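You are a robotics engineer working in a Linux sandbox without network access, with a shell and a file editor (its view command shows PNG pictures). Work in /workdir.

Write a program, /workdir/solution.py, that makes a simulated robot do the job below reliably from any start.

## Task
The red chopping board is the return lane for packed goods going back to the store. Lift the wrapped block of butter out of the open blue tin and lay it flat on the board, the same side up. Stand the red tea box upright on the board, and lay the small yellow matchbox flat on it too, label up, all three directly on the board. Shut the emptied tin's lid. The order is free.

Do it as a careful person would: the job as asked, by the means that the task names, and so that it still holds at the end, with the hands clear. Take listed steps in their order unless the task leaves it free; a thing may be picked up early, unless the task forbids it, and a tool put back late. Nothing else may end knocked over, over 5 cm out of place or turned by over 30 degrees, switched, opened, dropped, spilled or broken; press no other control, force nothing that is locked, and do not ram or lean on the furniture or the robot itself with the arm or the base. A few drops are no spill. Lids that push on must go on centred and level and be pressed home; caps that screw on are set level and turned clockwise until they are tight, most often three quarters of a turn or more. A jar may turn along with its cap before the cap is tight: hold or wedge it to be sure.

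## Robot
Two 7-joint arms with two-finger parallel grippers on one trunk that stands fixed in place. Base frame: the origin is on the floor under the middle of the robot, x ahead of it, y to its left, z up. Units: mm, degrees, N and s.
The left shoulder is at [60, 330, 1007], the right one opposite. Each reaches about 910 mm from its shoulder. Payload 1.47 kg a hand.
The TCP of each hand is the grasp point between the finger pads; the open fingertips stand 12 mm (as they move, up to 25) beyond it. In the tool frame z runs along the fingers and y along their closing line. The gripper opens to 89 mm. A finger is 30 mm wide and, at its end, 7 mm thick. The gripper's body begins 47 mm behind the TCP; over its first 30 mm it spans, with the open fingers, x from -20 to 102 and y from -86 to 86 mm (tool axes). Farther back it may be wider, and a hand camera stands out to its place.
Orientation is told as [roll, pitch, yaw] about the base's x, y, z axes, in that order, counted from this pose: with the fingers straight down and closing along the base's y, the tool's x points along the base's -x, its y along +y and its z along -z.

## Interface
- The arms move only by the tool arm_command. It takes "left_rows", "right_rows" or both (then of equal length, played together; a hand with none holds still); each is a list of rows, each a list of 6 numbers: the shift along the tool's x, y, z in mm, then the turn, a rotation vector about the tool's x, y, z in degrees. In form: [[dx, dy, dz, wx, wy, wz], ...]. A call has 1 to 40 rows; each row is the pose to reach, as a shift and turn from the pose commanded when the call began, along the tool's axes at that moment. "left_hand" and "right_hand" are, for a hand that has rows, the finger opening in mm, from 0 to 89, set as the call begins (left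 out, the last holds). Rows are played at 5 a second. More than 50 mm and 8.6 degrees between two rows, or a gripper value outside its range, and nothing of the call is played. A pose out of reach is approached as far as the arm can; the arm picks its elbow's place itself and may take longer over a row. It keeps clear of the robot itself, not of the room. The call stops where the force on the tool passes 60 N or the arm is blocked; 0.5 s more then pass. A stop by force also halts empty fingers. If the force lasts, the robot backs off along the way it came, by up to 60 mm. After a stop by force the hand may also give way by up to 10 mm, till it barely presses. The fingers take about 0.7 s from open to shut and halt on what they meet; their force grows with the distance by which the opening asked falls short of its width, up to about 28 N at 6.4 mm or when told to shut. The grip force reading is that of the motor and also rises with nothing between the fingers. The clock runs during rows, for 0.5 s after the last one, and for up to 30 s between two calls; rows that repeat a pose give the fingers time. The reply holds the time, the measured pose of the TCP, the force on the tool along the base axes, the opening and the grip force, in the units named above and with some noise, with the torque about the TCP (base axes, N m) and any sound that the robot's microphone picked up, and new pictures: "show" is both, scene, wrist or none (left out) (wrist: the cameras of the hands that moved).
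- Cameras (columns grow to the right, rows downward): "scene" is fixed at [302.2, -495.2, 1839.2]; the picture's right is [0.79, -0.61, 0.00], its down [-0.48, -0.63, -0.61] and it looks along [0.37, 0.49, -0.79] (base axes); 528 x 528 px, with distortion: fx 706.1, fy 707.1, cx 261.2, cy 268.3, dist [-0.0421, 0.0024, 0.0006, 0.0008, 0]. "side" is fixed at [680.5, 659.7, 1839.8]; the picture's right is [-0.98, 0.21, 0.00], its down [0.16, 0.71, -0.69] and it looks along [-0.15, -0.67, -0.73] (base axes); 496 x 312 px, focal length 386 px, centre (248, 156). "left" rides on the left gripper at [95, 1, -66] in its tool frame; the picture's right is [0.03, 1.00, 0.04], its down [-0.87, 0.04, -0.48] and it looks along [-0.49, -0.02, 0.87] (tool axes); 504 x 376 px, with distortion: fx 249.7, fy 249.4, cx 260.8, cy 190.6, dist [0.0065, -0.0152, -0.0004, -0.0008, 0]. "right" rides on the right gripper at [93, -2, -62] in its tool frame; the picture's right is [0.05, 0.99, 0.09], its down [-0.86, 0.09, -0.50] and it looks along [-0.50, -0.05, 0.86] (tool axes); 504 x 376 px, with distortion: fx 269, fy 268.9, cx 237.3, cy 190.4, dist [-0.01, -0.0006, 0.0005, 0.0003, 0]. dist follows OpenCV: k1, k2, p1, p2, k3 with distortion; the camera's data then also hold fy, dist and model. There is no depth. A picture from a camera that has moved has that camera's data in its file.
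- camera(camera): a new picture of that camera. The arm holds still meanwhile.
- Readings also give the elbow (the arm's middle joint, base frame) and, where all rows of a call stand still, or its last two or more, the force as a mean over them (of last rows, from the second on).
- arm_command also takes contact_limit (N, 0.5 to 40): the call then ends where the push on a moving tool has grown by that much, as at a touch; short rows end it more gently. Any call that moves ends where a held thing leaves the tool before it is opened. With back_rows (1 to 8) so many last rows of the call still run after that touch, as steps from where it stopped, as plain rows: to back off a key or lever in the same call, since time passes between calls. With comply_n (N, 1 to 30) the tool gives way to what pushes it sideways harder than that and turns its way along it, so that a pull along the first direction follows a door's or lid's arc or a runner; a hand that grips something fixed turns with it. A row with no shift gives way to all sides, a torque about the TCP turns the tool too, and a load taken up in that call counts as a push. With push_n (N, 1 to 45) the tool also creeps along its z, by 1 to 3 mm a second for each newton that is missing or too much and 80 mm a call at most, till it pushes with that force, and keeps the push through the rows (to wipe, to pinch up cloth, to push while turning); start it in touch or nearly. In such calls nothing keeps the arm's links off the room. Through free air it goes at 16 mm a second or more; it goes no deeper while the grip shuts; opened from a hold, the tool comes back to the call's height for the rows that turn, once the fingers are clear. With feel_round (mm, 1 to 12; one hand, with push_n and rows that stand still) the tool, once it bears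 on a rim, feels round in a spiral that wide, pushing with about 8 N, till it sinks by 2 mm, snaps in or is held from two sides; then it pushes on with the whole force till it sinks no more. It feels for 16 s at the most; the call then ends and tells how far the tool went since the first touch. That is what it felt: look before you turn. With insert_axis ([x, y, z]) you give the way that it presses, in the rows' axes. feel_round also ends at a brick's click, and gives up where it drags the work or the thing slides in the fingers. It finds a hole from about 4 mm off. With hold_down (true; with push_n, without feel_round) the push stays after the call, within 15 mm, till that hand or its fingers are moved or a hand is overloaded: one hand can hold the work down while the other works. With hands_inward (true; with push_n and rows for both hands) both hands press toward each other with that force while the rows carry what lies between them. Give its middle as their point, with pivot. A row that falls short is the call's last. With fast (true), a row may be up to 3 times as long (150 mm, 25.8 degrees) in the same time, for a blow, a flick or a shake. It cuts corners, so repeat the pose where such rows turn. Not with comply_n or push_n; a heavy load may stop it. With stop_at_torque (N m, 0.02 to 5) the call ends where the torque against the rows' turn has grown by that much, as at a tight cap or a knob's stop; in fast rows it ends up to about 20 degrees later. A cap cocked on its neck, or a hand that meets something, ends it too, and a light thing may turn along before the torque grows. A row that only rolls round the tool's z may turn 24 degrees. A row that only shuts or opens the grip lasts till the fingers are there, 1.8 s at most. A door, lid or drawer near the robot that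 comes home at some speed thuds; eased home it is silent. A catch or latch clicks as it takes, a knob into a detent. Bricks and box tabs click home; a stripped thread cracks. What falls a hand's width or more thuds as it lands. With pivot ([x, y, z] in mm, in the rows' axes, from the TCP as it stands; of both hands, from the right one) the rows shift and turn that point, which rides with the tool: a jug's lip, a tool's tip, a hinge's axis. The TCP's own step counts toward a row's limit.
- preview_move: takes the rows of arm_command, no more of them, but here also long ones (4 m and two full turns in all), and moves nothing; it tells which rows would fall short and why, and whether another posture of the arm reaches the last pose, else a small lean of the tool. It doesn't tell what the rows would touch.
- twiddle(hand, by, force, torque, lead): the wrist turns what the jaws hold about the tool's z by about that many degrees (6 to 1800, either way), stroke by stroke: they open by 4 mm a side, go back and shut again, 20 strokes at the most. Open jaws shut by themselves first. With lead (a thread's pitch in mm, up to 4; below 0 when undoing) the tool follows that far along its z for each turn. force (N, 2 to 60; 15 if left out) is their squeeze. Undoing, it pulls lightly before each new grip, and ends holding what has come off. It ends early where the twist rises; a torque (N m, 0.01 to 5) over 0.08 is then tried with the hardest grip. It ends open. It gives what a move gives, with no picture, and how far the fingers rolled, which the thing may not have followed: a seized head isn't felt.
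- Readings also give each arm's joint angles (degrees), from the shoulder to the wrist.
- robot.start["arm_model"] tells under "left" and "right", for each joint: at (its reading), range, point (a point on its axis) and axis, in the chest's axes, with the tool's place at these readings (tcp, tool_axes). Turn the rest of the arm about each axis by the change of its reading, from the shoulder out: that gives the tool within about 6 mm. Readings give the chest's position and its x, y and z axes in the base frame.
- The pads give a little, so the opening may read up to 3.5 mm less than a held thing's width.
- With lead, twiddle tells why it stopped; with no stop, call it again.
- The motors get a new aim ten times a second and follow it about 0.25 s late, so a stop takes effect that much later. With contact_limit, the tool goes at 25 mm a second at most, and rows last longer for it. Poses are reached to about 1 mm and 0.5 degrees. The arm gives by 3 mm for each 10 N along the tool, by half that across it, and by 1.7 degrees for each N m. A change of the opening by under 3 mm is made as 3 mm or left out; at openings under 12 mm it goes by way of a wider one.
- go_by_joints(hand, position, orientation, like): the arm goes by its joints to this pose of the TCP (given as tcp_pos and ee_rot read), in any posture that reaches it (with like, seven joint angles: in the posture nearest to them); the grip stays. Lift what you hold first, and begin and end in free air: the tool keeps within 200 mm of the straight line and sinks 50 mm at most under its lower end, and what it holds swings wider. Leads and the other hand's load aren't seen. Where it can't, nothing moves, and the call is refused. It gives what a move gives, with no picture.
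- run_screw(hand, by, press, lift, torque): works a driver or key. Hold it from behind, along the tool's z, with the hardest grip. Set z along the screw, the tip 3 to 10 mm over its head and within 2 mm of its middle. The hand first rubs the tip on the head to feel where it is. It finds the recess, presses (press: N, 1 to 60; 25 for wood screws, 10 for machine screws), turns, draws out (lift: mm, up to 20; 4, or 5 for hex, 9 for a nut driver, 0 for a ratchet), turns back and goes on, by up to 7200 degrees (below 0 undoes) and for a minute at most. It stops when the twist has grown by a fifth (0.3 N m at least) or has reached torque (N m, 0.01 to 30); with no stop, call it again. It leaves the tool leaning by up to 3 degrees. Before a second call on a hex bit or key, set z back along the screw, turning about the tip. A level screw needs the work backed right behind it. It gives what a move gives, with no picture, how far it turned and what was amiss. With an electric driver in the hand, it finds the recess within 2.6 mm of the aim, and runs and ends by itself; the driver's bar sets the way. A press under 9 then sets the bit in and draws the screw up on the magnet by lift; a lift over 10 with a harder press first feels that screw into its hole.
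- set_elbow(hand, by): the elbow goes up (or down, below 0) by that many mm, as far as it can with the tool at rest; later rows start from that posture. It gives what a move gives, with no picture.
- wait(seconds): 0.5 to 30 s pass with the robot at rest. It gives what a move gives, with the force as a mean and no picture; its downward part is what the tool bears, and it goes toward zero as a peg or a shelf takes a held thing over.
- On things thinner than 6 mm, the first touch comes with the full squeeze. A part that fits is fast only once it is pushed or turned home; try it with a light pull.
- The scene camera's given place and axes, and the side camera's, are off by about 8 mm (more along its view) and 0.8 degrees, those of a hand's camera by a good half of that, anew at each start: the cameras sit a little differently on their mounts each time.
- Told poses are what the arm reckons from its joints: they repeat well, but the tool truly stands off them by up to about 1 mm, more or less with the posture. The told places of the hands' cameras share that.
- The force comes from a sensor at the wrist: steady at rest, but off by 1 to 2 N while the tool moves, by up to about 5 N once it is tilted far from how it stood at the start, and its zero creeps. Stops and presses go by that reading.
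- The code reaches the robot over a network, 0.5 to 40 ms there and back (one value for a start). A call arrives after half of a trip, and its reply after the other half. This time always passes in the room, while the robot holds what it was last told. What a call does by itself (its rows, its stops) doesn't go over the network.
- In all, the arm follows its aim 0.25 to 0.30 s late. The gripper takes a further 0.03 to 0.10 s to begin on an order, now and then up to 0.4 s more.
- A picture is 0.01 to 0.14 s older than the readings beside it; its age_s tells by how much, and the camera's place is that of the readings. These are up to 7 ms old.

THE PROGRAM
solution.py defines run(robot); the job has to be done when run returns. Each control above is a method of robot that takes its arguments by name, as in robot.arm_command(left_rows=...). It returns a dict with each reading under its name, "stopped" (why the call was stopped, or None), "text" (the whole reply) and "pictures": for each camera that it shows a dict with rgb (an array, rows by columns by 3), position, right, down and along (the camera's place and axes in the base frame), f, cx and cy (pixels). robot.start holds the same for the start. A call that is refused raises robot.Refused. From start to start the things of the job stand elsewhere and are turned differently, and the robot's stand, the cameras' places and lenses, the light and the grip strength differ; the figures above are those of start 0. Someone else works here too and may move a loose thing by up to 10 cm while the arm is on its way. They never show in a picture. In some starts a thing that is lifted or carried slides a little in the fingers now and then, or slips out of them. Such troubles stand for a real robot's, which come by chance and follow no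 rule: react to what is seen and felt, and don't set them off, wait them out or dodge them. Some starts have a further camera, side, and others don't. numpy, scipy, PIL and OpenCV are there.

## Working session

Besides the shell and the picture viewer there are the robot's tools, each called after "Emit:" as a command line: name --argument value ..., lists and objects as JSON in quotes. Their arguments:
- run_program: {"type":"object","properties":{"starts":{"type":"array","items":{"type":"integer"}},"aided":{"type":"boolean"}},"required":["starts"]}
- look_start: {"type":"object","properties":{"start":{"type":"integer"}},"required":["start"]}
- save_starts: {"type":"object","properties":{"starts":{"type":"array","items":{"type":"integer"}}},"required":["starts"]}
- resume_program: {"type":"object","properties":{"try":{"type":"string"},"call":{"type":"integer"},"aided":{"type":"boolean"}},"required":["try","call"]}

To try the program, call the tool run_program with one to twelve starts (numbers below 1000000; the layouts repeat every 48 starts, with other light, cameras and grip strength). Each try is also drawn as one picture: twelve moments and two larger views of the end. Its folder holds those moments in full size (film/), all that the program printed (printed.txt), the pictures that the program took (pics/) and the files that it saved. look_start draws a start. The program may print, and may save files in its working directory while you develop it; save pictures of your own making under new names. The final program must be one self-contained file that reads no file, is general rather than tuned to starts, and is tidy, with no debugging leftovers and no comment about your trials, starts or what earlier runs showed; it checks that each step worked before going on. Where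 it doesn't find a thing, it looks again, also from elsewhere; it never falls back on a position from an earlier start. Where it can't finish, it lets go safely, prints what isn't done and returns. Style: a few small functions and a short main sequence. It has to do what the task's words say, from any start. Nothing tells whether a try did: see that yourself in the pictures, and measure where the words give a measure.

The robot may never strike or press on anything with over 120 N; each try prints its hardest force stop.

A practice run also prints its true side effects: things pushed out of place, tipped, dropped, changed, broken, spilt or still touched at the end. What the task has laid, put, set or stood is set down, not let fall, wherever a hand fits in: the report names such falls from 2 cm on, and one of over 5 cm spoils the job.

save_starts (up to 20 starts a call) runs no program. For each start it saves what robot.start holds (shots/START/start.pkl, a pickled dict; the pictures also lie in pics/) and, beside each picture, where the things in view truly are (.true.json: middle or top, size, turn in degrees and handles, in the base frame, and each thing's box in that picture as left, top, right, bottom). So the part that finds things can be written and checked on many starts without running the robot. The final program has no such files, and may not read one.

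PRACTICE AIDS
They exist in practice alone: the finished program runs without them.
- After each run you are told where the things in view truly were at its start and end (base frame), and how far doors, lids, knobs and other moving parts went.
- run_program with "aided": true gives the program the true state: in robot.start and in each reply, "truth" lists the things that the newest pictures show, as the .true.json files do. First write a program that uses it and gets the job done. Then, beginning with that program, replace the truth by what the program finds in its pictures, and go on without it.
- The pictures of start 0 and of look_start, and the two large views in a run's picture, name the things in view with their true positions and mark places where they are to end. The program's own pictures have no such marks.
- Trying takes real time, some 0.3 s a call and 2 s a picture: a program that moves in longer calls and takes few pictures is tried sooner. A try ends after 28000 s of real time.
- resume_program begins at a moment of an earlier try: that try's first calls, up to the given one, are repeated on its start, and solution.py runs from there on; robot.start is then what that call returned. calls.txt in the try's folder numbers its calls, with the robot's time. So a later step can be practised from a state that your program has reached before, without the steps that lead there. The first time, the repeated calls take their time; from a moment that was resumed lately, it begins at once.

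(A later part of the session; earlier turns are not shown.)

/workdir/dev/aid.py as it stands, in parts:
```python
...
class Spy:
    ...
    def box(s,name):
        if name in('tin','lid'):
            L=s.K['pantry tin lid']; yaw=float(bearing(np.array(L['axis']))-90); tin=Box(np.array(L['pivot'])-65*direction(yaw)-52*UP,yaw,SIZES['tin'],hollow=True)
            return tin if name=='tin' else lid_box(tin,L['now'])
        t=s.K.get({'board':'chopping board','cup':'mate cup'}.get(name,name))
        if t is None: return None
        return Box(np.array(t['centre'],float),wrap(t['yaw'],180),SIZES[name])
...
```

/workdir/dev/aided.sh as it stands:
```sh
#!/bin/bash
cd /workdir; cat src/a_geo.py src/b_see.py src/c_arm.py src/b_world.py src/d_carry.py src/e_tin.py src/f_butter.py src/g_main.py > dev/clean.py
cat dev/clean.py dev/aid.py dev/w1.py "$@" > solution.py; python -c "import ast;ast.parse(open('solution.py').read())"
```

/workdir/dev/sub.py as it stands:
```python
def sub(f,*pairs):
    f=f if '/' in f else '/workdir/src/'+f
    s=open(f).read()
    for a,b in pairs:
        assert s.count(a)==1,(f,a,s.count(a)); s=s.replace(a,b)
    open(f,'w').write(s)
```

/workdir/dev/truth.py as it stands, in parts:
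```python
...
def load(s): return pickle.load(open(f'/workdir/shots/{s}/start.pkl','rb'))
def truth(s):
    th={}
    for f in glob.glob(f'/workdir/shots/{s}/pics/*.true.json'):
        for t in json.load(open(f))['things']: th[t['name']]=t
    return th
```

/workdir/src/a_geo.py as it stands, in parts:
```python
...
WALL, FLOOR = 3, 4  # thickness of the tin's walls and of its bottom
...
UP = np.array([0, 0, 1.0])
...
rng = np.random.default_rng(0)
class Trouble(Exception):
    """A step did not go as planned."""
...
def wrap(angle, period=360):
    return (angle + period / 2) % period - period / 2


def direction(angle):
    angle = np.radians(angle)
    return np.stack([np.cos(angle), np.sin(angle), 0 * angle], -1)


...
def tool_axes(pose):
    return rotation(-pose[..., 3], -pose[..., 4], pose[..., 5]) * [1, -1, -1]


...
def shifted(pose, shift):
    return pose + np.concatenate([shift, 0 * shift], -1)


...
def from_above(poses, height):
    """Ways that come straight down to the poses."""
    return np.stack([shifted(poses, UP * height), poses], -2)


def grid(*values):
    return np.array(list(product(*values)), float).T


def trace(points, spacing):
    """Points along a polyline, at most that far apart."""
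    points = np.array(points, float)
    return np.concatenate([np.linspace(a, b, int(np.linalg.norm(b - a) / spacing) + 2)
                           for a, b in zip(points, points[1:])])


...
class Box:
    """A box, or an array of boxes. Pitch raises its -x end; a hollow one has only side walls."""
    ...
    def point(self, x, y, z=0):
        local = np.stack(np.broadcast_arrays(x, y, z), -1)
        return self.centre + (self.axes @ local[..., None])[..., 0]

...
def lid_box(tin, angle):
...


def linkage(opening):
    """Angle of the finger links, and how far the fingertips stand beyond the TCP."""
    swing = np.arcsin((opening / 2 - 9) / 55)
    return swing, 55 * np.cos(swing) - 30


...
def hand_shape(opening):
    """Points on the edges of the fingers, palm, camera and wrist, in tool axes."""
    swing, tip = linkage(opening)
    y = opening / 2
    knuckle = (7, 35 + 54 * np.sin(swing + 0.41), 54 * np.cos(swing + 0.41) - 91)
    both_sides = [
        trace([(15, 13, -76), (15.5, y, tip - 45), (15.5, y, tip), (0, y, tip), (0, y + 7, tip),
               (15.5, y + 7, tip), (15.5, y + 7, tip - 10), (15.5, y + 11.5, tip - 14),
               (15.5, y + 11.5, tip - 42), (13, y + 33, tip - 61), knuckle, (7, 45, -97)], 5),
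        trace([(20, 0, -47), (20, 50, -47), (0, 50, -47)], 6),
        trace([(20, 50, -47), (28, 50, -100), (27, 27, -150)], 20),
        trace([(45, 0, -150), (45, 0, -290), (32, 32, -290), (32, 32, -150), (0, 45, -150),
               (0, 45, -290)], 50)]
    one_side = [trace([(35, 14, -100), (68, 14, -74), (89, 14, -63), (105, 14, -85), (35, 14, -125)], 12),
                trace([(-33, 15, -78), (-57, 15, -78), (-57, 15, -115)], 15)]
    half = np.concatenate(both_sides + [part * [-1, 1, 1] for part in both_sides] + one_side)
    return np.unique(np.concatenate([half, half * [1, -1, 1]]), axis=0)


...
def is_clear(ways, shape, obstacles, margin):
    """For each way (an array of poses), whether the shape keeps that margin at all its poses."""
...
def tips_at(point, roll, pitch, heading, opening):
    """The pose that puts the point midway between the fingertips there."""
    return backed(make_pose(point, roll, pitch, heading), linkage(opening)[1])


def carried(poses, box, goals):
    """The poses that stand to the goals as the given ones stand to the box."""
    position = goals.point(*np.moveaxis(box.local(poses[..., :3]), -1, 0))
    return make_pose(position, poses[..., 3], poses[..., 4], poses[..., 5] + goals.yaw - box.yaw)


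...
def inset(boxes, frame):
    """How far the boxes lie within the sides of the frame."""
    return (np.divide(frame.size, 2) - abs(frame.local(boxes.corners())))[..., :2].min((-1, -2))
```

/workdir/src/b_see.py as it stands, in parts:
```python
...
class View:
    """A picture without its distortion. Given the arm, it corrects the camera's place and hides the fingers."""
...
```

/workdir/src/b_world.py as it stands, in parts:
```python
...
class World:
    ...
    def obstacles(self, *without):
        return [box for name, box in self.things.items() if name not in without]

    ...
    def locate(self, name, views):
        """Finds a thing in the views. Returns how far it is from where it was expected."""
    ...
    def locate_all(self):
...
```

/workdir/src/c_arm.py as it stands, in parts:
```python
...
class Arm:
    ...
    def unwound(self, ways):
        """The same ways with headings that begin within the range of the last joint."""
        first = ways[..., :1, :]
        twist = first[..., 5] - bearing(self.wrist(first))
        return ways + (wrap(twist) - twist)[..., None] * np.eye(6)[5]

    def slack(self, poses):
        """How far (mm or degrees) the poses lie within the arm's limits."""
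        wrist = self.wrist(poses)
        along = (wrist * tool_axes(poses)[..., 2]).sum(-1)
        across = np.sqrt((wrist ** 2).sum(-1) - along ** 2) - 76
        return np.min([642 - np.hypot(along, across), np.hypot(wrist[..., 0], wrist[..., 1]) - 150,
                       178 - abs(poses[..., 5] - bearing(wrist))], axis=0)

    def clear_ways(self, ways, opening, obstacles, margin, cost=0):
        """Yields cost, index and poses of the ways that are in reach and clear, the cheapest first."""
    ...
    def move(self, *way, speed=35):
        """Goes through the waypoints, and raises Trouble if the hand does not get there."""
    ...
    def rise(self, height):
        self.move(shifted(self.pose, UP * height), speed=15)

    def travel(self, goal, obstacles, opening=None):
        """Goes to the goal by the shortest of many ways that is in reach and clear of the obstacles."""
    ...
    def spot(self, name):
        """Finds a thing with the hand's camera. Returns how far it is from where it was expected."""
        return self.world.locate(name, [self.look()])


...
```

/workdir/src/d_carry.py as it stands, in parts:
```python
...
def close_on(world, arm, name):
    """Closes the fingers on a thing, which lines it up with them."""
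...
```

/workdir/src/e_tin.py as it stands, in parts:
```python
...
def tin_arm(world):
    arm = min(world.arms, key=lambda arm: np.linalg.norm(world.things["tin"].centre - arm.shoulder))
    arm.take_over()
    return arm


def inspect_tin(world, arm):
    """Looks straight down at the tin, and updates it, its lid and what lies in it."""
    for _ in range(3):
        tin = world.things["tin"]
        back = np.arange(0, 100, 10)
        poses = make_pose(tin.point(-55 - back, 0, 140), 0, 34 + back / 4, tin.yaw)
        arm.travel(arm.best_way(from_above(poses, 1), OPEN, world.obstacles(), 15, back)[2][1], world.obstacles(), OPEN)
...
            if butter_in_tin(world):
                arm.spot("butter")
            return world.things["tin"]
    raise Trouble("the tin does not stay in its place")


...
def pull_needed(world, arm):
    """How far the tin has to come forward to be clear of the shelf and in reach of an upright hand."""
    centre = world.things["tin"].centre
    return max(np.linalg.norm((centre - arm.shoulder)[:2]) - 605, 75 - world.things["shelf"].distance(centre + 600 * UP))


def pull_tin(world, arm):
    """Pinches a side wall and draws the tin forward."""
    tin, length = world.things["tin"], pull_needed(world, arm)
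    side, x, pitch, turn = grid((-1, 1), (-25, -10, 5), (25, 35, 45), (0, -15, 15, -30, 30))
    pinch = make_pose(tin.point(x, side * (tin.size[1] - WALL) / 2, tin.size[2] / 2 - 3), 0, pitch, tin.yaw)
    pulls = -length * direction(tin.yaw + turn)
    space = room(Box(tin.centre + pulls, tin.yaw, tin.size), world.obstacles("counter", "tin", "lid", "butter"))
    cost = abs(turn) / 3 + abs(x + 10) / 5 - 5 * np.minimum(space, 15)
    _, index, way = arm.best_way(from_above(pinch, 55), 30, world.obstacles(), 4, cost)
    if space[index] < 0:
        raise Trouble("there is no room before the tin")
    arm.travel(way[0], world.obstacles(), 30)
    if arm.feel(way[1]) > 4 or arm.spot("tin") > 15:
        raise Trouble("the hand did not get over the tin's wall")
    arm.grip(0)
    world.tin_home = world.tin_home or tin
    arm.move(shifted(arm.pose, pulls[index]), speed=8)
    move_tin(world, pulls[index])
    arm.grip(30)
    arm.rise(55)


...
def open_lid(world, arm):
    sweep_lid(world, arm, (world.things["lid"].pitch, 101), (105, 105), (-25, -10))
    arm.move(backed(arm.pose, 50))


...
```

View /workdir/dev/m0.png

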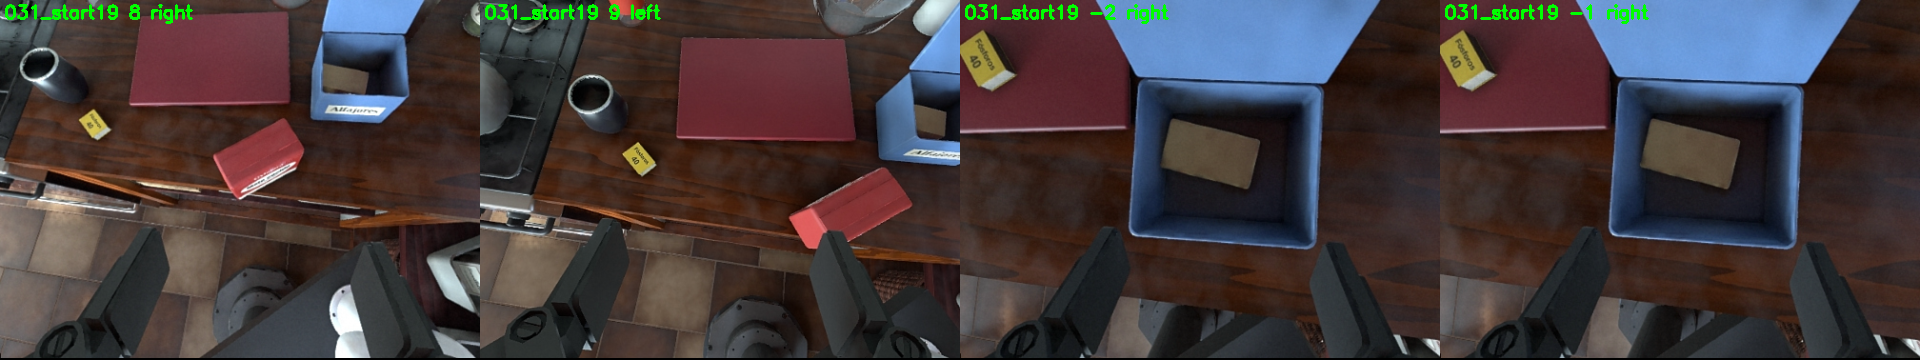

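```bash
cd /workdir && cat > src/f_butter.py <<'E'


# ---------------------------------------------------------------- the butter in the tin
# The hand fits round the butter only when it lies near the middle of the tin, along a diagonal,
# so a fingertip first pushes it there. A place of the butter is (x, y, turn in radians) in the
# axes of the tin, and points in those axes are complex numbers.

BUTTER, INSIDE = np.divide(SIZES["butter"][:2], 2), np.divide(SIZES["tin"][:2], 2) - WALL
M=dict(f=0.5,w=0.4,g=54)


def butter_in_tin(world):
    return bool(abs(world.things["tin"].local(world.things["butter"].centre))[:2].max() < 70)


def awkwardness(places):
    """Below 1 where the fingers get round the butter."""
    offset = (places[..., 0] + 1j * places[..., 1]) / np.exp(1j * places[..., 2])
    askew = abs(abs(wrap(np.degrees(places[..., 2]), 180)) - 37)
    return abs(offset.imag) / 12 + askew / 21 + (abs(offset.real) - 10).clip(0) / 12


def depths(places, points):
    """The points in the axes of the butter, and how deep they lie under its ends and its sides."""
    local = (points - (places[..., :1] + 1j * places[..., 1:2])) * np.exp(-1j * places[..., 2:])
    return local, BUTTER[0] - abs(local.real), BUTTER[1] - abs(local.imag)


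def shove(lever, normal, depth, drag, friction):
    """How the butter gives way to a contact that reaches that deep into it and drags along it."""
    gyration=M['g']
    lever, depth, drag = lever / normal / gyration, depth.clip(0), (drag / normal).imag
    a, b = -lever.imag, lever.real
    rub = ((1 + a * a) * drag - a * b * depth) / np.maximum((1 + b * b) * depth - a * b * drag, 1e-6)
    rub = rub.clip(-friction, friction)
    push = depth / np.maximum(1 + a * (a + b * rub), 0.5)
    shift = push * (1 + 1j * rub) * normal
    return np.stack([shift.real, shift.imag, push * (a + b * rub) / gyration], -1)


def slide(places, points, step):
    """Where the butter gets to after a small step of the fingertip's points, and how far it is jammed."""
    each, moved = np.arange(len(places)), np.zeros_like(places)
    for _ in range(3):
        now = places + moved
        local, end, side = depths(now, points)
        deepest, turn = (each, np.minimum(end, side).argmax(1)), np.exp(1j * now[:, 2])
        local, end, side = local[deepest], end[deepest], side[deepest]
        normal = -np.where(end < side, np.copysign(1, local.real), 1j * np.copysign(1, local.imag))
        contacts = [(local * turn, normal * turn, np.minimum(end, side), step, M['f'])]
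        for axis, unit in enumerate((1, 1j)):
            out = np.copysign(1, now[:, axis]) * unit
            corner = (np.copysign(BUTTER[0], (out / turn).real) + 1j * np.copysign(BUTTER[1], (out / turn).imag)) * turn
            contacts.append((corner, -out, abs(now[:, axis]) + (corner / out).real - INSIDE[axis], 0, M['w']))
        for lever, normal, depth, drag, friction in contacts:
            moved += shove(lever, normal, depth, drag - moved[:, 0] - 1j * (moved[:, 1] + moved[:, 2] * lever), friction)
    return places + moved, np.minimum(end, side)


def roll_out(places, tips, count=16):
    """The places along strokes, given by the fingertip's points at both ends; NaN from a jam on."""
    step, found = (tips[:, 1] - tips[:, 0]) / count, [places]
    for number in range(1, count + 1):
        places, jam = slide(found[-1], tips[:, 0] + number * step, step[:, 0])
        found.append(np.where(jam[:, None] < 1.2, places, np.nan))
    return np.stack(found[1:], 1)


def strokes(world, arm, opening, lean):
    """Ways for strokes just under the butter's top that keep off the tin, and their fingertip's points.

    The fingers are either shut, or one of them stays outside the wall.
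    """
    tin, shape, ways, tips = world.things["tin"], hand_shape(opening), [], []
    level, scan = world.things["butter"].top - tin.centre[2] - 8, np.arange(-66, 67, 2)
    for roll, pitch, heading, side in rng.uniform((-lean, -10, 0, -1), (lean, lean, 360, 1), (1500, 4)):
        x, y = grid((-15.5, -5, 5, 15.5), (0 if opening else -7, 7))
        ends = np.c_[x, np.sign(side) * (opening / 2 + y), np.full(8, linkage(opening)[1])]
        pose = np.array([0, 0, 0, roll, max(pitch, 0), heading])
        axes = tool_axes(pose)
        pose[:3] = level * UP - axes @ ends.mean(0)
        points = pose[:3] + shape @ axes.T
        points = points[points[:, 2] < tin.size[2] / 2 + 4, :2]
        free = abs(abs(points + scan[:, None, None]) - INSIDE - WALL / 2).min(1) > 5
        if free.any(0).all():
            wanted = rng.uniform(-66, 66, (12, 2, 2, 1))
            shifts = np.insert(scan[(abs(wanted - scan) + 999 * ~free.T).argmin(-1)], 2, 0, -1)
            ways.extend(carried(shifted(pose, shifts), Box(0 * UP, 0, tin.size), tin))
            tips.extend((pose[:3] + shifts[..., None, :] + (ends - 3 * UP) @ axes.T) @ [1, 1j, 0])
    ways, tips = arm.unwound(np.array(ways)), np.array(tips)
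    length = abs(tips[:, 1, 0] - tips[:, 0, 0])
    usable = (length > 10) & (length < 55) & (arm.slack(shifted(ways, 85 * UP)).min(1) > 3)
    usable[usable] = is_clear(ways[usable], shape, world.obstacles("butter"), 3)
    return np.full(usable.sum(), opening), ways[usable], tips[usable]


def plan_push(place, tips):
    """The stroke, and the share of it, that begins the best series of up to three pushes."""
    places, costs, firsts, best = place[None], np.zeros(1), None, (np.inf, None)
    for _ in range(3):
        state, stroke = rng.integers((len(places), len(tips)), size=(80000, 2)).T
        gap = -np.minimum(*depths(places[state], tips[stroke, 0])[1:]).max(1)
        state, stroke = np.unique(np.c_[state, stroke][(gap > 3.5) & (gap < 14)], axis=0).T
        ends = roll_out(places[state], tips[stroke])
        push, step = np.nonzero(abs((ends - places[state, None]) / [4, 4, 0.07]).max(-1) > 1)
        if len(push) == 0:
            break
        firsts = np.c_[stroke[push], (step + 1) / ends.shape[1]] if firsts is None else firsts[state[push]]
        places = ends[push, step]
        costs = costs[state[push]] + 0.2 + 0.08 * awkwardness(places)
        order = np.argsort(costs + awkwardness(places).clip(0.25))
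        best = min(best, (costs[order[0]] + max(awkwardness(places[order[0]]), 0.25), tuple(firsts[order[0]])))
        if best[0] < costs.min() + 0.45:
            break
        distinct = order[np.sort(np.unique(np.round(places[order] / [5, 5, 0.1]), axis=0, return_index=True)[1])[:100]]
        places, costs, firsts = places[distinct], costs[distinct], firsts[distinct]
    if best[1] is None:
        raise Trouble("no finger gets down beside the butter")
    return int(best[1][0]), best[1][1]


def push_butter(world, arm):
    tin, butter = world.things["tin"], world.things["butter"]
    openings, ways, tips = map(np.concatenate, zip(strokes(world, arm, 0, 32), strokes(world, arm, 46, 18)))
    place=np.r_[tin.local(butter.centre)[:2], np.radians(butter.yaw - tin.yaw)]
    index, share = plan_push(place, tips)
    start, end = ways[index]
    rec=dict(place=place,tips=tips[index],share=share,opening=openings[index],way=ways[index],tin=tin,butter=butter,pred=roll_out(place[None],tips[index][None])[0,round(share*16)-1]); world.robot.moves.append((-1,rec))
    arm.travel(shifted(start, UP * 85), world.obstacles(), int(openings[index]))
    rec['left']=arm.feel(start); rec['p0']=arm.pose; f0=arm.read('ft_force'); rec['f']=f0*0
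    if rec['left'] < 3:
        arm.move(start + share * (end - start), speed=3)
        rec['p1']=arm.pose; rec['f']=arm.read('ft_force')-f0
        arm.move(arm.pose + min(1, 2 / np.linalg.norm((end - start)[:2])) * (start - end))
    say('   push o%d %s len %.0f left %.1f F %s pred %s %.0f'%(openings[index],wrap(start[3:]-[0,0,tin.yaw]),share*np.linalg.norm((end-start)[:2]),rec['left'],rec['f'],rec['pred'][:2],wrap(np.degrees(rec['pred'][2]),180)))
    arm.rise(85)


def grasp_butter(world, arm):
    """Takes hold of the butter if there is room for the hand, and returns the pose of the hold."""
    tin, butter = world.things["tin"], world.things["butter"]
    x, y, twist, flip, pitch = grid(range(-12, 13, 4), range(-4, 5, 2), range(-12, 13, 4), (0, 180), (0, 7, 14))
    held = Box(butter.point(x, y) - x[:, None] * direction(butter.yaw + twist), butter.yaw + twist, butter.size)
    fits, cost = inset(held, tin) > WALL - 1, abs(x) / 2 + abs(y) + abs(twist) / 3 - 0.4 * pitch
    for opening, margin in ((70, 4), (68, 2.5), (64, 2.5)):
        holds = tips_at(butter.point(x, y, 2 - pitch.clip(0, 8)), 0, pitch, butter.yaw + flip + twist, opening)
        for _, _, way in arm.clear_ways(from_above(holds[fits], 98), opening, world.obstacles(), margin, cost[fits]):
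            arm.travel(way[0], world.obstacles(), opening)
            if arm.feel(way[1]) > 4:
                raise Trouble("the hand met something on its way to the butter")
            return close_on(world, arm, "butter")


def lift_butter(world):
    """Makes room round the butter and lifts it out of the tin. Returns the arm and the pose of its hold."""
    arm = tin_arm(world)
    for _ in range(16):
        inspect_tin(world, arm)
        if pull_needed(world, arm) > 20:
            pull_tin(world, arm)
        elif world.things["lid"].pitch < 96:
            open_lid(world, arm)
        elif (hold := grasp_butter(world, arm)) is not None:
            arm.rise(world.things["tin"].size[2] + 15)
            return arm, hold
        else:
            push_butter(world, arm)
    raise Trouble("the fingers find no room round the butter")
E
cd dev; python - <<'E'
from sub import sub
sub('a_geo.py',("""        trace([(20, 0, -47), (20, 50, -47), (0, 50, -47)], 6),
        trace([(20, 50, -47), (28, 50, -100), (27, 27, -150)], 20),
""","""        trace([(20, 0, -47), (20, 50, -47), (0, 50, -47)], 6),
        trace([(20, 50, -47), (28, 50, -100)], 6),
"""),("[(35, 14, -100), (68, 14, -74), (89, 14, -63), (105, 14, -85), (35, 14, -125)], 12","[(35, 14, -100), (66, 16, -72), (90, 16, -59), (108, 16, -85), (35, 14, -125)], 9"))
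sub('e_tin.py',(' or arm.spot("tin") > 15',''),("""        if arm.spot("tin") < 25:
            if butter_in_tin(world):
                arm.spot("butter")
""","""        views, full = [arm.look()], butter_in_tin(world)
        if world.locate("tin", views) < 25:
            if full:
                world.locate("butter", views)
"""))
E
cat > off.py <<'E'
import os; os.environ["OMP_NUM_THREADS"]=os.environ["OPENBLAS_NUM_THREADS"]="1"
import sys,time,multiprocessing as mp; sys.path.insert(0,'/workdir/dev')
from truth import *
src=''.join(open('/workdir/src/'+f).read() for f in ('a_geo.py','b_see.py','c_arm.py','b_world.py','d_carry.py','e_tin.py','f_butter.py','g_main.py'))
open('/tmp/all.py','w').write(src)
exec(compile(src,'/tmp/all.py','exec')); exec(open('/workdir/dev/aid.py').read())
cv2.setNumThreads(1)
def say(*a): pass
class FArm(Arm):
    pose=None
    def command(s,poses,**o):
        s.pose=poses[-1].copy(); s.world.rows+=len(poses)
    def feel(s,goal,limit=3):
        d=20 if s.load is not None else 0
        s.pose=shifted(goal,UP*d); return d
    def read(s,k): return {'grip_width':s.opening+2,'gripper_force':10,'ft_force':np.zeros(3)}[k]
    def look(s): return None
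def mkworld(s):
    class R: pass
    r=R(); r.start=load(s); r.Refused=KeyError; r.start['truth']=list(truth(s).values()); spy=Spy(r); w=World(spy)
    for n in ('board','tin','lid','butter','tea box','matchbox','cup'):
        if spy.box(n) is not None: w.things[n]=spy.box(n)
    b=w.things['board']; b.yaw=w.things['tin'].yaw+wrap(b.yaw-w.things['tin'].yaw,180)
    w.counter=b.centre[2]-6; w.rows=0; poses=[a.pose for a in w.arms]
    w.arms=[FArm(w,'left'),FArm(w,'right')]
    for a,p in zip(w.arms,poses): a.pose=p
    w.locate=lambda *a:0; w.views=[View(p) for p in r.start['pictures'].values()]; w.locate_all(); w.views=[]
    return w
E
cat > t6.py <<'E'
exec(open('/workdir/dev/off.py').read())
def go(st):
    w=mkworld(st); t0=time.time(); del w.things['tea box']; arm=tin_arm(w); out=[]
    try:
        if pull_needed(w,arm)>20: pull_tin(w,arm)
        tin=w.things['tin']; w.things['lid']=lid_box(tin,100)
        for k in range(8):
            b=w.things['butter']; out.append('(%.0f,%.0f,%.0f)'%(*tin.local(b.centre)[:2],wrap(b.yaw-tin.yaw,180)))
            inspect_tin(w,arm)
            if grasp_butter(w,arm) is not None: break
            push_butter(w,arm); r=w.robot.moves[-1][1]; p=r['pred']; out.append('o%d'%r['opening'])
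            w.things['butter']=Box(tin.point(p[0],p[1],-28),tin.yaw+np.degrees(p[2]),b.size)
    except Trouble as e: out.append('TROUBLE %s'%e)
    return ' '.join([str(st),*out,'%.0fs'%(time.time()-t0)])
with mp.Pool(2) as pool:
    for o in pool.imap(go,list(map(int,sys.argv[1:])) or [s for s in range(36) if s!=7]): print(o,flush=True)
E
python t6.py 2>&1 | tail -40
```

```text
  lever, depth, drag = lever / normal / gyration, depth.clip(0), (drag / normal).imag
/tmp/all.py:876: RuntimeWarning: invalid value encountered in divide
  corner = (np.copysign(BUTTER[0], (out / turn).real) + 1j * np.copysign(BUTTER[1], (out / turn).imag)) * turn
/tmp/all.py:855: RuntimeWarning: invalid value encountered in divide
  lever, depth, drag = lever / normal / gyration, depth.clip(0), (drag / normal).imag
0 (-0,-10,62) o46 (8,-11,55) o46 (0,1,49) 9s
1 (-3,-16,1) o0 (-6,-8,0) o46 (-2,8,-11) o0 (0,18,-21) o46 (-5,3,-29) 21s
2 (-13,1,89) o46 (-3,6,86) o46 (2,7,86) o0 (2,12,84) o0 (6,9,83) o0 (2,14,81) o0 (-3,18,79) o46 (2,14,83) o0 42s
3 (-6,-5,56) o46 (7,-8,45) o46 (-2,-2,40) 9s
4 (5,-7,43) 0s
5 (5,-13,-7) o0 (6,2,-21) o0 (4,-8,-29) 10s
6 (-16,2,-72) o46 (-15,8,-67) o46 (-8,16,-62) o0 (6,16,-48) o0 (-3,-7,-46) 19s
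8 (-8,-5,-3) o0 (-5,18,-19) o0 (-5,3,-33) 9s
9 (-5,-4,-18) o46 (-5,8,-27) o0 (-5,3,-32) 9s
10 (-1,14,-7) o46 (-10,-3,4) o0 (-6,13,19) o0 (-4,-2,28) 14s
11 (-16,-7,82) o46 (-8,-10,77) o46 (-2,-9,78) o46 (-13,-0,74) o46 (-5,-8,73) o46 (-0,-7,69) o46 (11,-7,59) o0 (2,6,60) o46 35s
12 (2,17,-5) o46 (4,1,-0) o0 (-1,-14,15) o0 (-4,7,27) o46 (-4,-2,34) 16s
13 (-5,-16,-36) o0 (-2,1,-37) 7s
14 (7,14,-65) o0 (-3,2,-67) o46 (10,3,-56) o46 (5,-7,-51) 16s
15 (6,-22,-2) o46 (12,-19,-4) o46 (5,15,-26) o0 (3,-3,-37) 15s
16 (-5,-14,-28) o46 (3,-2,-38) 4s
17 (-3,16,34) o46 (-1,0,39) 4s
18 (-0,11,-76) o46 (8,10,-67) o0 (-0,-0,-70) o0 (3,-10,-64) o46 (-6,-16,-56) o0 (2,-2,-59) o46 (6,-13,-51) 26s
19 (12,17,80) o46 (18,16,77) o0 (10,16,73) o0 (2,16,64) o46 (-9,16,54) o0 (-3,4,54) 24s
20 (-8,7,-50) 0s
21 (1,-12,-29) o0 (2,-1,-37) 5s
22 (-2,12,-53) o46 (-7,8,-51) 4s
23 (-8,-13,61) o0 (8,-18,47) o46 (-1,0,45) 9s
24 (-4,17,21) o0 (4,-8,26) o0 (3,2,34) 9s
25 (0,-1,-43) 0s
26 (1,-1,1) o46 (4,10,9) o0 (-1,-13,22) o46 (-1,-1,33) 14s
27 (0,-0,25) 0s
28 (8,-15,-78) o0 (3,-17,-74) o0 (-8,-16,-67) o46 (-1,-10,-68) o46 (4,-9,-65) o46 (13,-8,-60) o46 (7,-16,-53) o0 (-4,-18,-43) o0 40s
29 (-3,15,-58) o0 (6,17,-49) o46 (0,1,-47) 8s
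30 (1,10,11) o0 (3,-9,28) o0 (2,2,37) 9s
31 (-19,5,89) o46 (1,7,83) o0 (0,11,80) o46 (5,8,78) o46 (3,12,77) o46 (4,16,76) o0 (-1,16,71) o46 (5,10,71) o0 41s
32 (-1,-16,-52) o46 (4,-5,-52) 4s
33 (-4,14,-10) o46 (-5,-8,-28) o46 (-4,3,-37) 8s
34 (3,-20,4) o46 (1,-13,-1) o46 (6,9,-18) o0 (5,-9,-31) 15s
35 (-16,7,71) o46 (-6,1,69) o0 (-13,-16,60) o0 (-0,-17,47) o0 (-8,-12,43) 16s
```

```bash
cd /workdir; wc -l src/*; cat src/a_geo.py src/b_see.py
```

```text
  203 src/a_geo.py
  173 src/b_see.py
   63 src/b_world.py
  163 src/c_arm.py
  108 src/d_carry.py
  113 src/e_tin.py
  168 src/f_butter.py
   74 src/g_main.py
 1065 total
"""Lays the butter, the tea box and the matchbox on the chopping board and shuts the tin.

Things are boxes of known size, found by fitting their outlines to pictures. A pose of a hand is
[x, y, z, roll, pitch, heading]: the heading points to the side that carries the camera, and with a
positive pitch the fingers point that way too. Units are mm, degrees and N.
"""
from contextlib import suppress
from dataclasses import dataclass, replace
from functools import lru_cache, partial
from itertools import islice, product

import cv2
import numpy as np
from scipy.spatial.transform import Rotation

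SIZES = {"board": (240, 360, 12), "tin": (130, 150, 100), "lid": (134, 154, 4),
         "tea box": (140, 70, 120), "matchbox": (55, 38, 16), "butter": (100, 55, 36), "cup": (86, 86, 95)}
GRIPS = {"tea box": 67, "matchbox": 35, "butter": 52}  # openings that hold without crushing
LOOSE = {"tea box": 89, "matchbox": 60, "butter": 76}  # openings that pass round the thing
LANES = {"tea box": 120, "matchbox": -5, "butter": -95}  # along the board, away from the tin
WALL, FLOOR = 3, 4  # thickness of the tin's walls and of its bottom
SHELF = 420  # free height under the shelf
OPEN = 89
LIFT = 45  # how high things are carried
UP = np.array([0, 0, 1.0])
CORNERS = np.array(list(product((-0.5, 0.5), repeat=3)))
EDGES = np.array([(i, i + bit) for bit in (4, 2, 1) for i in range(8) if not i & bit])
rng = np.random.default_rng(0)


class Trouble(Exception):
    """A step did not go as planned."""


# ---------------------------------------------------------------- geometry

def wrap(angle, period=360):
    return (angle + period / 2) % period - period / 2


def direction(angle):
    angle = np.radians(angle)
    return np.stack([np.cos(angle), np.sin(angle), 0 * angle], -1)


def bearing(vector):
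    return np.degrees(np.arctan2(vector[..., 1], vector[..., 0]))


def rotation(roll, pitch, yaw):
    angles = np.stack(np.broadcast_arrays(roll, pitch, yaw), -1).astype(float)
    turn = Rotation.from_euler("xyz", angles.reshape(-1, 3), degrees=True)
    return turn.as_matrix().reshape(angles.shape + (3,))


def tool_axes(pose):
    return rotation(-pose[..., 3], -pose[..., 4], pose[..., 5]) * [1, -1, -1]


def make_pose(position, roll, pitch, heading):
    return np.stack(np.broadcast_arrays(*np.moveaxis(position, -1, 0), roll, pitch, heading), -1)


def shifted(pose, shift):
    return pose + np.concatenate([shift, 0 * shift], -1)


def backed(pose, distance):
    """The pose drawn back along the fingers."""
    return shifted(pose, -distance * tool_axes(pose)[..., 2])


def from_above(poses, height):
    """Ways that come straight down to the poses."""
    return np.stack([shifted(poses, UP * height), poses], -2)


def grid(*values):
    return np.array(list(product(*values)), float).T


def trace(points, spacing):
    """Points along a polyline, at most that far apart."""
    points = np.array(points, float)
    return np.concatenate([np.linspace(a, b, int(np.linalg.norm(b - a) / spacing) + 2)
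                           for a, b in zip(points, points[1:])])


@dataclass
class Box:
    """A box, or an array of boxes. Pitch raises its -x end; a hollow one has only side walls."""
    centre: np.ndarray
    yaw: float
    size: tuple
    pitch: float = 0
    hollow: bool = False

    @property
    def axes(self):
        return rotation(0, self.pitch, self.yaw)

    @property
    def top(self):
        return self.centre[..., 2] + self.size[2] / 2

    def point(self, x, y, z=0):
        local = np.stack(np.broadcast_arrays(x, y, z), -1)
        return self.centre + (self.axes @ local[..., None])[..., 0]

    def local(self, points):
        return (points - self.centre) @ self.axes

    def pick(self, index):
        return replace(self, centre=self.centre[index], yaw=self.yaw[index])

    def corners(self):
        return self.centre[..., None, :] + (CORNERS * self.size) @ self.axes.swapaxes(-1, -2)

    def edge_points(self, count=7):
        ends = self.corners()[..., EDGES, :]
        points = np.linspace(ends[..., 0, :], ends[..., 1, :], count, axis=-2)
        return points.reshape(points.shape[:-3] + (-1, 3))

    def distance(self, points):
        x, y, z = np.moveaxis(np.abs(self.local(points)) - np.divide(self.size, 2), -1, 0)
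        side = np.maximum(x, y)
        if self.hollow:
            side = np.maximum(side, 0.7 * (x + y) + 4)  # the corners are rounded
            side = np.abs(side + WALL / 2) - WALL / 2
        return np.maximum(side, z)


def lid_point(tin, angle, radius, above):
    """A point at that radius from the hinge and that far above the outside of the lid."""
    hinge = Box(tin.point(tin.size[0] / 2, 0, tin.size[2] / 2 + 2), tin.yaw, (0, 0, 0), angle)
    return hinge.point(-radius, 0, above + 2)


def lid_box(tin, angle):
    return Box(lid_point(tin, angle, tin.size[0] / 2, -2), tin.yaw, SIZES["lid"], angle)


def linkage(opening):
    """Angle of the finger links, and how far the fingertips stand beyond the TCP."""
    swing = np.arcsin((opening / 2 - 9) / 55)
    return swing, 55 * np.cos(swing) - 30


@lru_cache(None)
def hand_shape(opening):
    """Points on the edges of the fingers, palm, camera and wrist, in tool axes."""
    swing, tip = linkage(opening)
    y = opening / 2
    knuckle = (7, 35 + 54 * np.sin(swing + 0.41), 54 * np.cos(swing + 0.41) - 91)
    both_sides = [
        trace([(15, 13, -76), (15.5, y, tip - 45), (15.5, y, tip), (0, y, tip), (0, y + 7, tip),
               (15.5, y + 7, tip), (15.5, y + 7, tip - 10), (15.5, y + 11.5, tip - 14),
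               (15.5, y + 11.5, tip - 42), (13, y + 33, tip - 61), knuckle, (7, 45, -97)], 5),
        trace([(20, 0, -47), (20, 50, -47), (0, 50, -47)], 6),
        trace([(20, 50, -47), (28, 50, -100)], 6),
        trace([(45, 0, -150), (45, 0, -290), (32, 32, -290), (32, 32, -150), (0, 45, -150),
               (0, 45, -290)], 50)]
    one_side = [trace([(35, 14, -100), (66, 16, -72), (90, 16, -59), (108, 16, -85), (35, 14, -125)], 9),
                trace([(-33, 15, -78), (-57, 15, -78), (-57, 15, -115)], 15)]
    half = np.concatenate(both_sides + [part * [-1, 1, 1] for part in both_sides] + one_side)
    return np.unique(np.concatenate([half, half * [1, -1, 1]]), axis=0)


def clearance(poses, shape, obstacles):
    """For each pose, the least distance from a shape in tool axes to the obstacles."""
    points = poses[..., None, :3] + shape @ tool_axes(poses).swapaxes(-1, -2)
    return np.min([box.distance(points).min(-1) for box in obstacles], axis=0)


def is_clear(ways, shape, obstacles, margin):
    """For each way (an array of poses), whether the shape keeps that margin at all its poses."""
    clear = np.ones(len(ways), bool)
    for points in (shape[::11], shape):
        if clear.any():
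            clear[clear] = clearance(ways[clear], points, obstacles).min(1) > margin
    return clear


def tips_at(point, roll, pitch, heading, opening):
    """The pose that puts the point midway between the fingertips there."""
    return backed(make_pose(point, roll, pitch, heading), linkage(opening)[1])


def carried(poses, box, goals):
    """The poses that stand to the goals as the given ones stand to the box."""
    position = goals.point(*np.moveaxis(box.local(poses[..., :3]), -1, 0))
    return make_pose(position, poses[..., 3], poses[..., 4], poses[..., 5] + goals.yaw - box.yaw)


def room(boxes, obstacles):
    points = boxes.edge_points()
    return np.min([box.distance(points).min(-1) for box in obstacles], axis=0)


def inset(boxes, frame):
    """How far the boxes lie within the sides of the frame."""
    return (np.divide(frame.size, 2) - abs(frame.local(boxes.corners())))[..., :2].min((-1, -2))



# ---------------------------------------------------------------- seeing
# A colour is (lightness, red against green, green against blue), all three as logarithms.

COLOURS = {"board": ((3.9, 0.45, -0.3), (6, 1.3, 0.3)), "tea box": ((4.3, 0.45, -0.25), (6, 1.4, 0.6)),
           "tin": ((0, -0.8, -0.6), (6, -0.05, -0.05)), "matchbox": ((4.1, -0.15, 0.45), (6, 0.4, 1.6)),
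           "butter": ((4.1, -0.2, 0.12), (6, 0.5, 0.65)), "finger": ((0, -0.2, -0.15), (4.9, 0.2, 0.2))}
OUTLINES = {"tea box": (132, 65, 120), "butter": (98, 54, 36), "matchbox": (55, 38, 1)}  # what shows of them
SURE = {"board": 0.45, "tin": 0.5, "tea box": 0.55, "matchbox": 0.75, "butter": 0.65}  # least scores
BLURS = (10, 5, 2.5, 1)


class View:
    """A picture without its distortion. Given the arm, it corrects the camera's place and hides the fingers."""

    def __init__(self, picture, arm=None):
        self.focus, self.position, self.exact = picture["f"], np.array(picture["position"], float), bool(arm)
        lens = np.array([[self.focus, 0, picture["cx"]], [0, picture.get("fy", self.focus), picture["cy"]], UP])
        self.matrix = lens @ [picture["right"], picture["down"], picture["along"]]
        rgb = cv2.undistort(np.float32(picture["rgb"]) + 8, lens, np.array(picture.get("dist", [0.0] * 5)))
        hidden = np.uint8(rgb.min(-1) < 7)
        if arm:
            pose, shape = arm.pose, hand_shape(arm.opening)
            self.position += tool_axes(pose) @ arm.camera_shift
            for side in (1, -1):
                finger = shape[(side * shape[:, 1] > 0) & (shape[:, 2] > -70) & (abs(shape[:, 0]) < 16)]
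                pixels = self.project(pose[:3] + finger @ tool_axes(pose).T)
                cv2.fillConvexPoly(hidden, cv2.convexHull(np.int32(np.c_[pixels.real, pixels.imag])), 1)
        self.layers = {}
        for blur in BLURS:
            red, green, blue = cv2.split(np.log(cv2.GaussianBlur(rgb, (0, 0), blur).clip(8)))
            self.layers[blur] = cv2.merge([np.maximum(red, blue), red - green, green - blue])
            self.layers[blur][cv2.dilate(hidden, np.ones((7, 7))) > 0] = np.nan

    def project(self, points):
        """Pixels as complex numbers."""
        u, v, depth = np.moveaxis((points - self.position) @ self.matrix.T, -1, 0)
        return (u + 1j * v) / np.maximum(depth, 1)

    def colour(self, pixels, blur):
        pixels = pixels.astype(np.complex64)
        return cv2.remap(self.layers[blur], pixels.real, pixels.imag, cv2.INTER_LINEAR, borderValue=[np.nan] * 3)

    def spots(self, name, height):
        """The points at that height that show the thing's colour."""
        v, u = np.nonzero(likeness(self.layers[2.5], name) > 0.7)
        rays = np.c_[u, v, np.ones(len(u))] @ np.linalg.inv(self.matrix).T
        return self.position + rays * (height - self.position[2]) / np.minimum(rays[:, 2:], -1e-6)

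    def support(self, boxes, name, blur, edges=True, unseen=0.7):
        """From 0 to 1, how well the outlines of the boxes follow borders with the thing's colour inside."""
        eye = ((self.position - boxes.centre)[:, None] @ boxes.axes) * CORNERS[EDGES].sum(1)
        outline = edges & ((eye > np.divide(boxes.size, 2)).sum(-1) == 1)
        pixels = self.project(boxes.edge_points(5 + int(14 / blur))).reshape(*outline.shape, -1)[outline]
        owner, pieces = np.nonzero(outline)[0], np.diff(pixels) + 1e-6
        middles, normals = pixels[:, 1:] - pieces / 2, 1j * pieces / abs(pieces)
        normals *= (blur + 1) * np.sign(((middles - self.project(boxes.centre)[owner, None]) / normals).real)
        inside = self.colour(middles - normals, blur)
        change = (inside - self.colour(middles + normals, blur)) / [0.3, 0.2, 0.2]
        if name not in ("tin", "finger"):
            change[..., 0] = change[..., 0].clip(0)  # the other things are lighter than what they lie on
        contrast = (change ** 2).sum(-1)
        weight = np.minimum(abs(pieces), 30) * np.where(np.isnan(contrast), unseen, 1)
        total, border, colour = (np.bincount(owner, np.nansum(weight * value, 1), len(eye)) for value in
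                                 (1, contrast / (contrast + 1), np.nan_to_num(likeness(inside, name) / 0.75, nan=1)))
        return border / (total + 1e-6) * np.minimum(colour / (total + 1e-6), 1) ** 2


def likeness(colours, name):
    low, high = np.float32(COLOURS[name])
    light, red, green = np.moveaxis(np.maximum(low - colours, colours - high), -1, 0)
    return np.clip(1 - np.maximum(light / 0.5, np.maximum(red, green) / 0.2), 0, 1)


def climb(score, seeds, step, blurs):
    """Improves the seeds by ever smaller random steps in ever sharper pictures. Returns the best and its score."""
    for blur in blurs:
        for shrink in (1, 0.7, 0.5, 0.3):
            noise = rng.normal(size=(len(seeds), 500 // len(seeds), len(step)))
            noise[:, 0] = 0
            trials = seeds[:, None] + noise * step * blur * shrink
            scores = score(trials.reshape(-1, len(step)), blur).reshape(len(seeds), -1)
            seeds = trials[np.arange(len(seeds)), scores.argmax(1)]
        seeds = seeds[np.argsort(-scores.max(1))[:int(2 * blur)]]
    return seeds[0], scores.max()


def camera_shift(shots):
    """How far a hand camera sits from its told place, from views of the open fingers and the hand's poses."""
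    def score(shifts, blur):
        return sum(view.support(Box(pose[:3] + ([0, y, -8] - shifts) @ tool_axes(pose).T, pose[5], (30, 7, 40), -pose[4]),
                                "finger", blur) for view, pose in shots for y in (-48, 48))

    return climb(score, rng.normal(0, 4, (30, 3)), np.full(3, 0.5), BLURS[1:])[0]


def resting(world, name, places):
    """Boxes at the places (x, y, yaw), on the counter or on what lies there."""
    centre = np.insert(places[..., :2], 2, world.counter + SIZES[name][2] / 2, -1)
    if name in GRIPS:
        for under, height in ((world.things["board"], SIZES["board"][2]), (world.things["tin"], FLOOR)):
            centre[..., 2] += height * (2 * abs(under.local(centre)) < under.size)[..., :2].all(-1)
    return Box(centre, places[..., 2], SIZES[name], hollow=name == "tin")


def match(world, view, name, places, blur):
    """Scores for places (x, y, yaw, angle of the lid) of a thing, a little higher where it was seen last."""
    boxes = resting(world, name, places)
    if name == "tin":
        angle = places[:, 3].clip(0, 105)
        lid = view.support(lid_box(boxes, angle), name, blur, CORNERS[EDGES[:, 0], 0] < 0, 0.01)
        boxes.centre[angle < 5, 2] += 5
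        score = 0.6 * view.support(boxes, name, blur) + np.where(angle < 45, 0.25, 0.4) * lid
    else:
        size = OUTLINES.get(name, boxes.size)
        score = view.support(Box(boxes.point(0, 0, (boxes.size[2] - size[2]) / 2), boxes.yaw, size), name, blur)
    if name in world.things:
        known = world.things[name]
        change = np.c_[(boxes.centre - known.centre)[:, :2], wrap(boxes.yaw - known.yaw, 180)] / [25, 25, 15]
        score += 0.3 / (1 + (change ** 2).sum(1))
    return score


def likely_spots(world, view, name):
    """Points with the thing's colour that lie in the work area and do not belong to the tin or the tea box."""
    spots = view.spots(name, world.counter + SIZES[name][2])
    spots = spots[(spots[:, 0] > 0) & (np.hypot(spots[:, 0], abs(spots[:, 1]) - 330) < 950)]
    if "board" in world.things:
        spots = spots[(abs(world.things["board"].local(spots) + [130, 0, 0]) < [300, 550, 200]).all(1)]
    if name in ("matchbox", "butter"):
        for other in ("tin", "tea box"):
            spots = spots[world.things[other].distance(np.linspace(spots, view.position, 50)[:20]).min(0) > 5]
    return spots


def fit(world, view, name):
    """The place where the thing fits best into a view, and its score."""
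    spots, size, score = likely_spots(world, view, name), SIZES[name], partial(match, world, view, name)
    if len(spots) == 0:
        return np.zeros(4), 0
    pixel = np.median(np.linalg.norm(spots - view.position, axis=1)) / view.focus
    blurs = [blur for blur in BLURS if blur <= max(size[1] / pixel / 10, 2.5)]
    seeds = np.c_[rng.choice(spots, 5000)[:, :2], rng.uniform((-90, -30), (90, 105), (5000, 2))]
    seeds[:, 2] += bearing(seeds)
    if name in world.things:
        seeds[:300, :3] = rng.normal([*world.things[name].centre[:2], world.things[name].yaw], [6, 6, 3], (300, 3))
    seeds = seeds[np.argsort(-score(seeds, blurs[0]))[:800]]
    distinct = np.unique(np.round(seeds / [size[1] / 3, size[1] / 3, 30, 90]), axis=0, return_index=True)[1]
    return climb(score, seeds[np.sort(distinct)[:30]], pixel * np.array([0.8, 0.8, 100 / max(size), 1.5]), blurs)


def consensus(world, views, name):
    """The place on which the views agree most, taken from an exact view if there is one, and its score."""
    places, scores = map(np.array, zip(*(fit(world, view, name) for view in views)))
    votes = (scores - 0.3).clip(0) * [1 if view.exact else 0.4 for view in views]
    best = np.argmax(votes + (np.linalg.norm(places[:, None, :2] - places[:, :2], axis=2) < 55) @ votes)
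    return places[best], scores[best]


def find_cup(world, views):
    """The cup that stands among the things, found by its bright rim, or None."""
    points = world.things["board"].point(*np.mgrid[-400:100:2, -550:550:2], SIZES["cup"][2] - 6)
    ring, votes = cv2.circle(np.zeros((41, 41), np.float32), (20, 20), 17, 1), 0
    for view in views:
        colour = view.colour(view.project(points), 1)
        pale = np.nan_to_num(colour[..., 0] - abs(colour[..., 1:]).sum(-1), nan=6)
        ridges = cv2.morphologyEx(pale, cv2.MORPH_TOPHAT, np.ones((9, 9))).clip(0, 0.8)
        rings = (cv2.filter2D(ridges, -1, ring / ring.sum()) - cv2.blur(ridges, (17, 17)) - 0.2).clip(0)
        votes += rings if view.exact else 0.5 * cv2.dilate(rings, np.ones((25, 25)))
    rim = points.reshape(-1, 3)[votes.argmax()]
    world.cupvotes=votes.max()
    return resting(world, "cup", np.r_[rim[:2], 0]) if votes.max() > 0.15 else None
```

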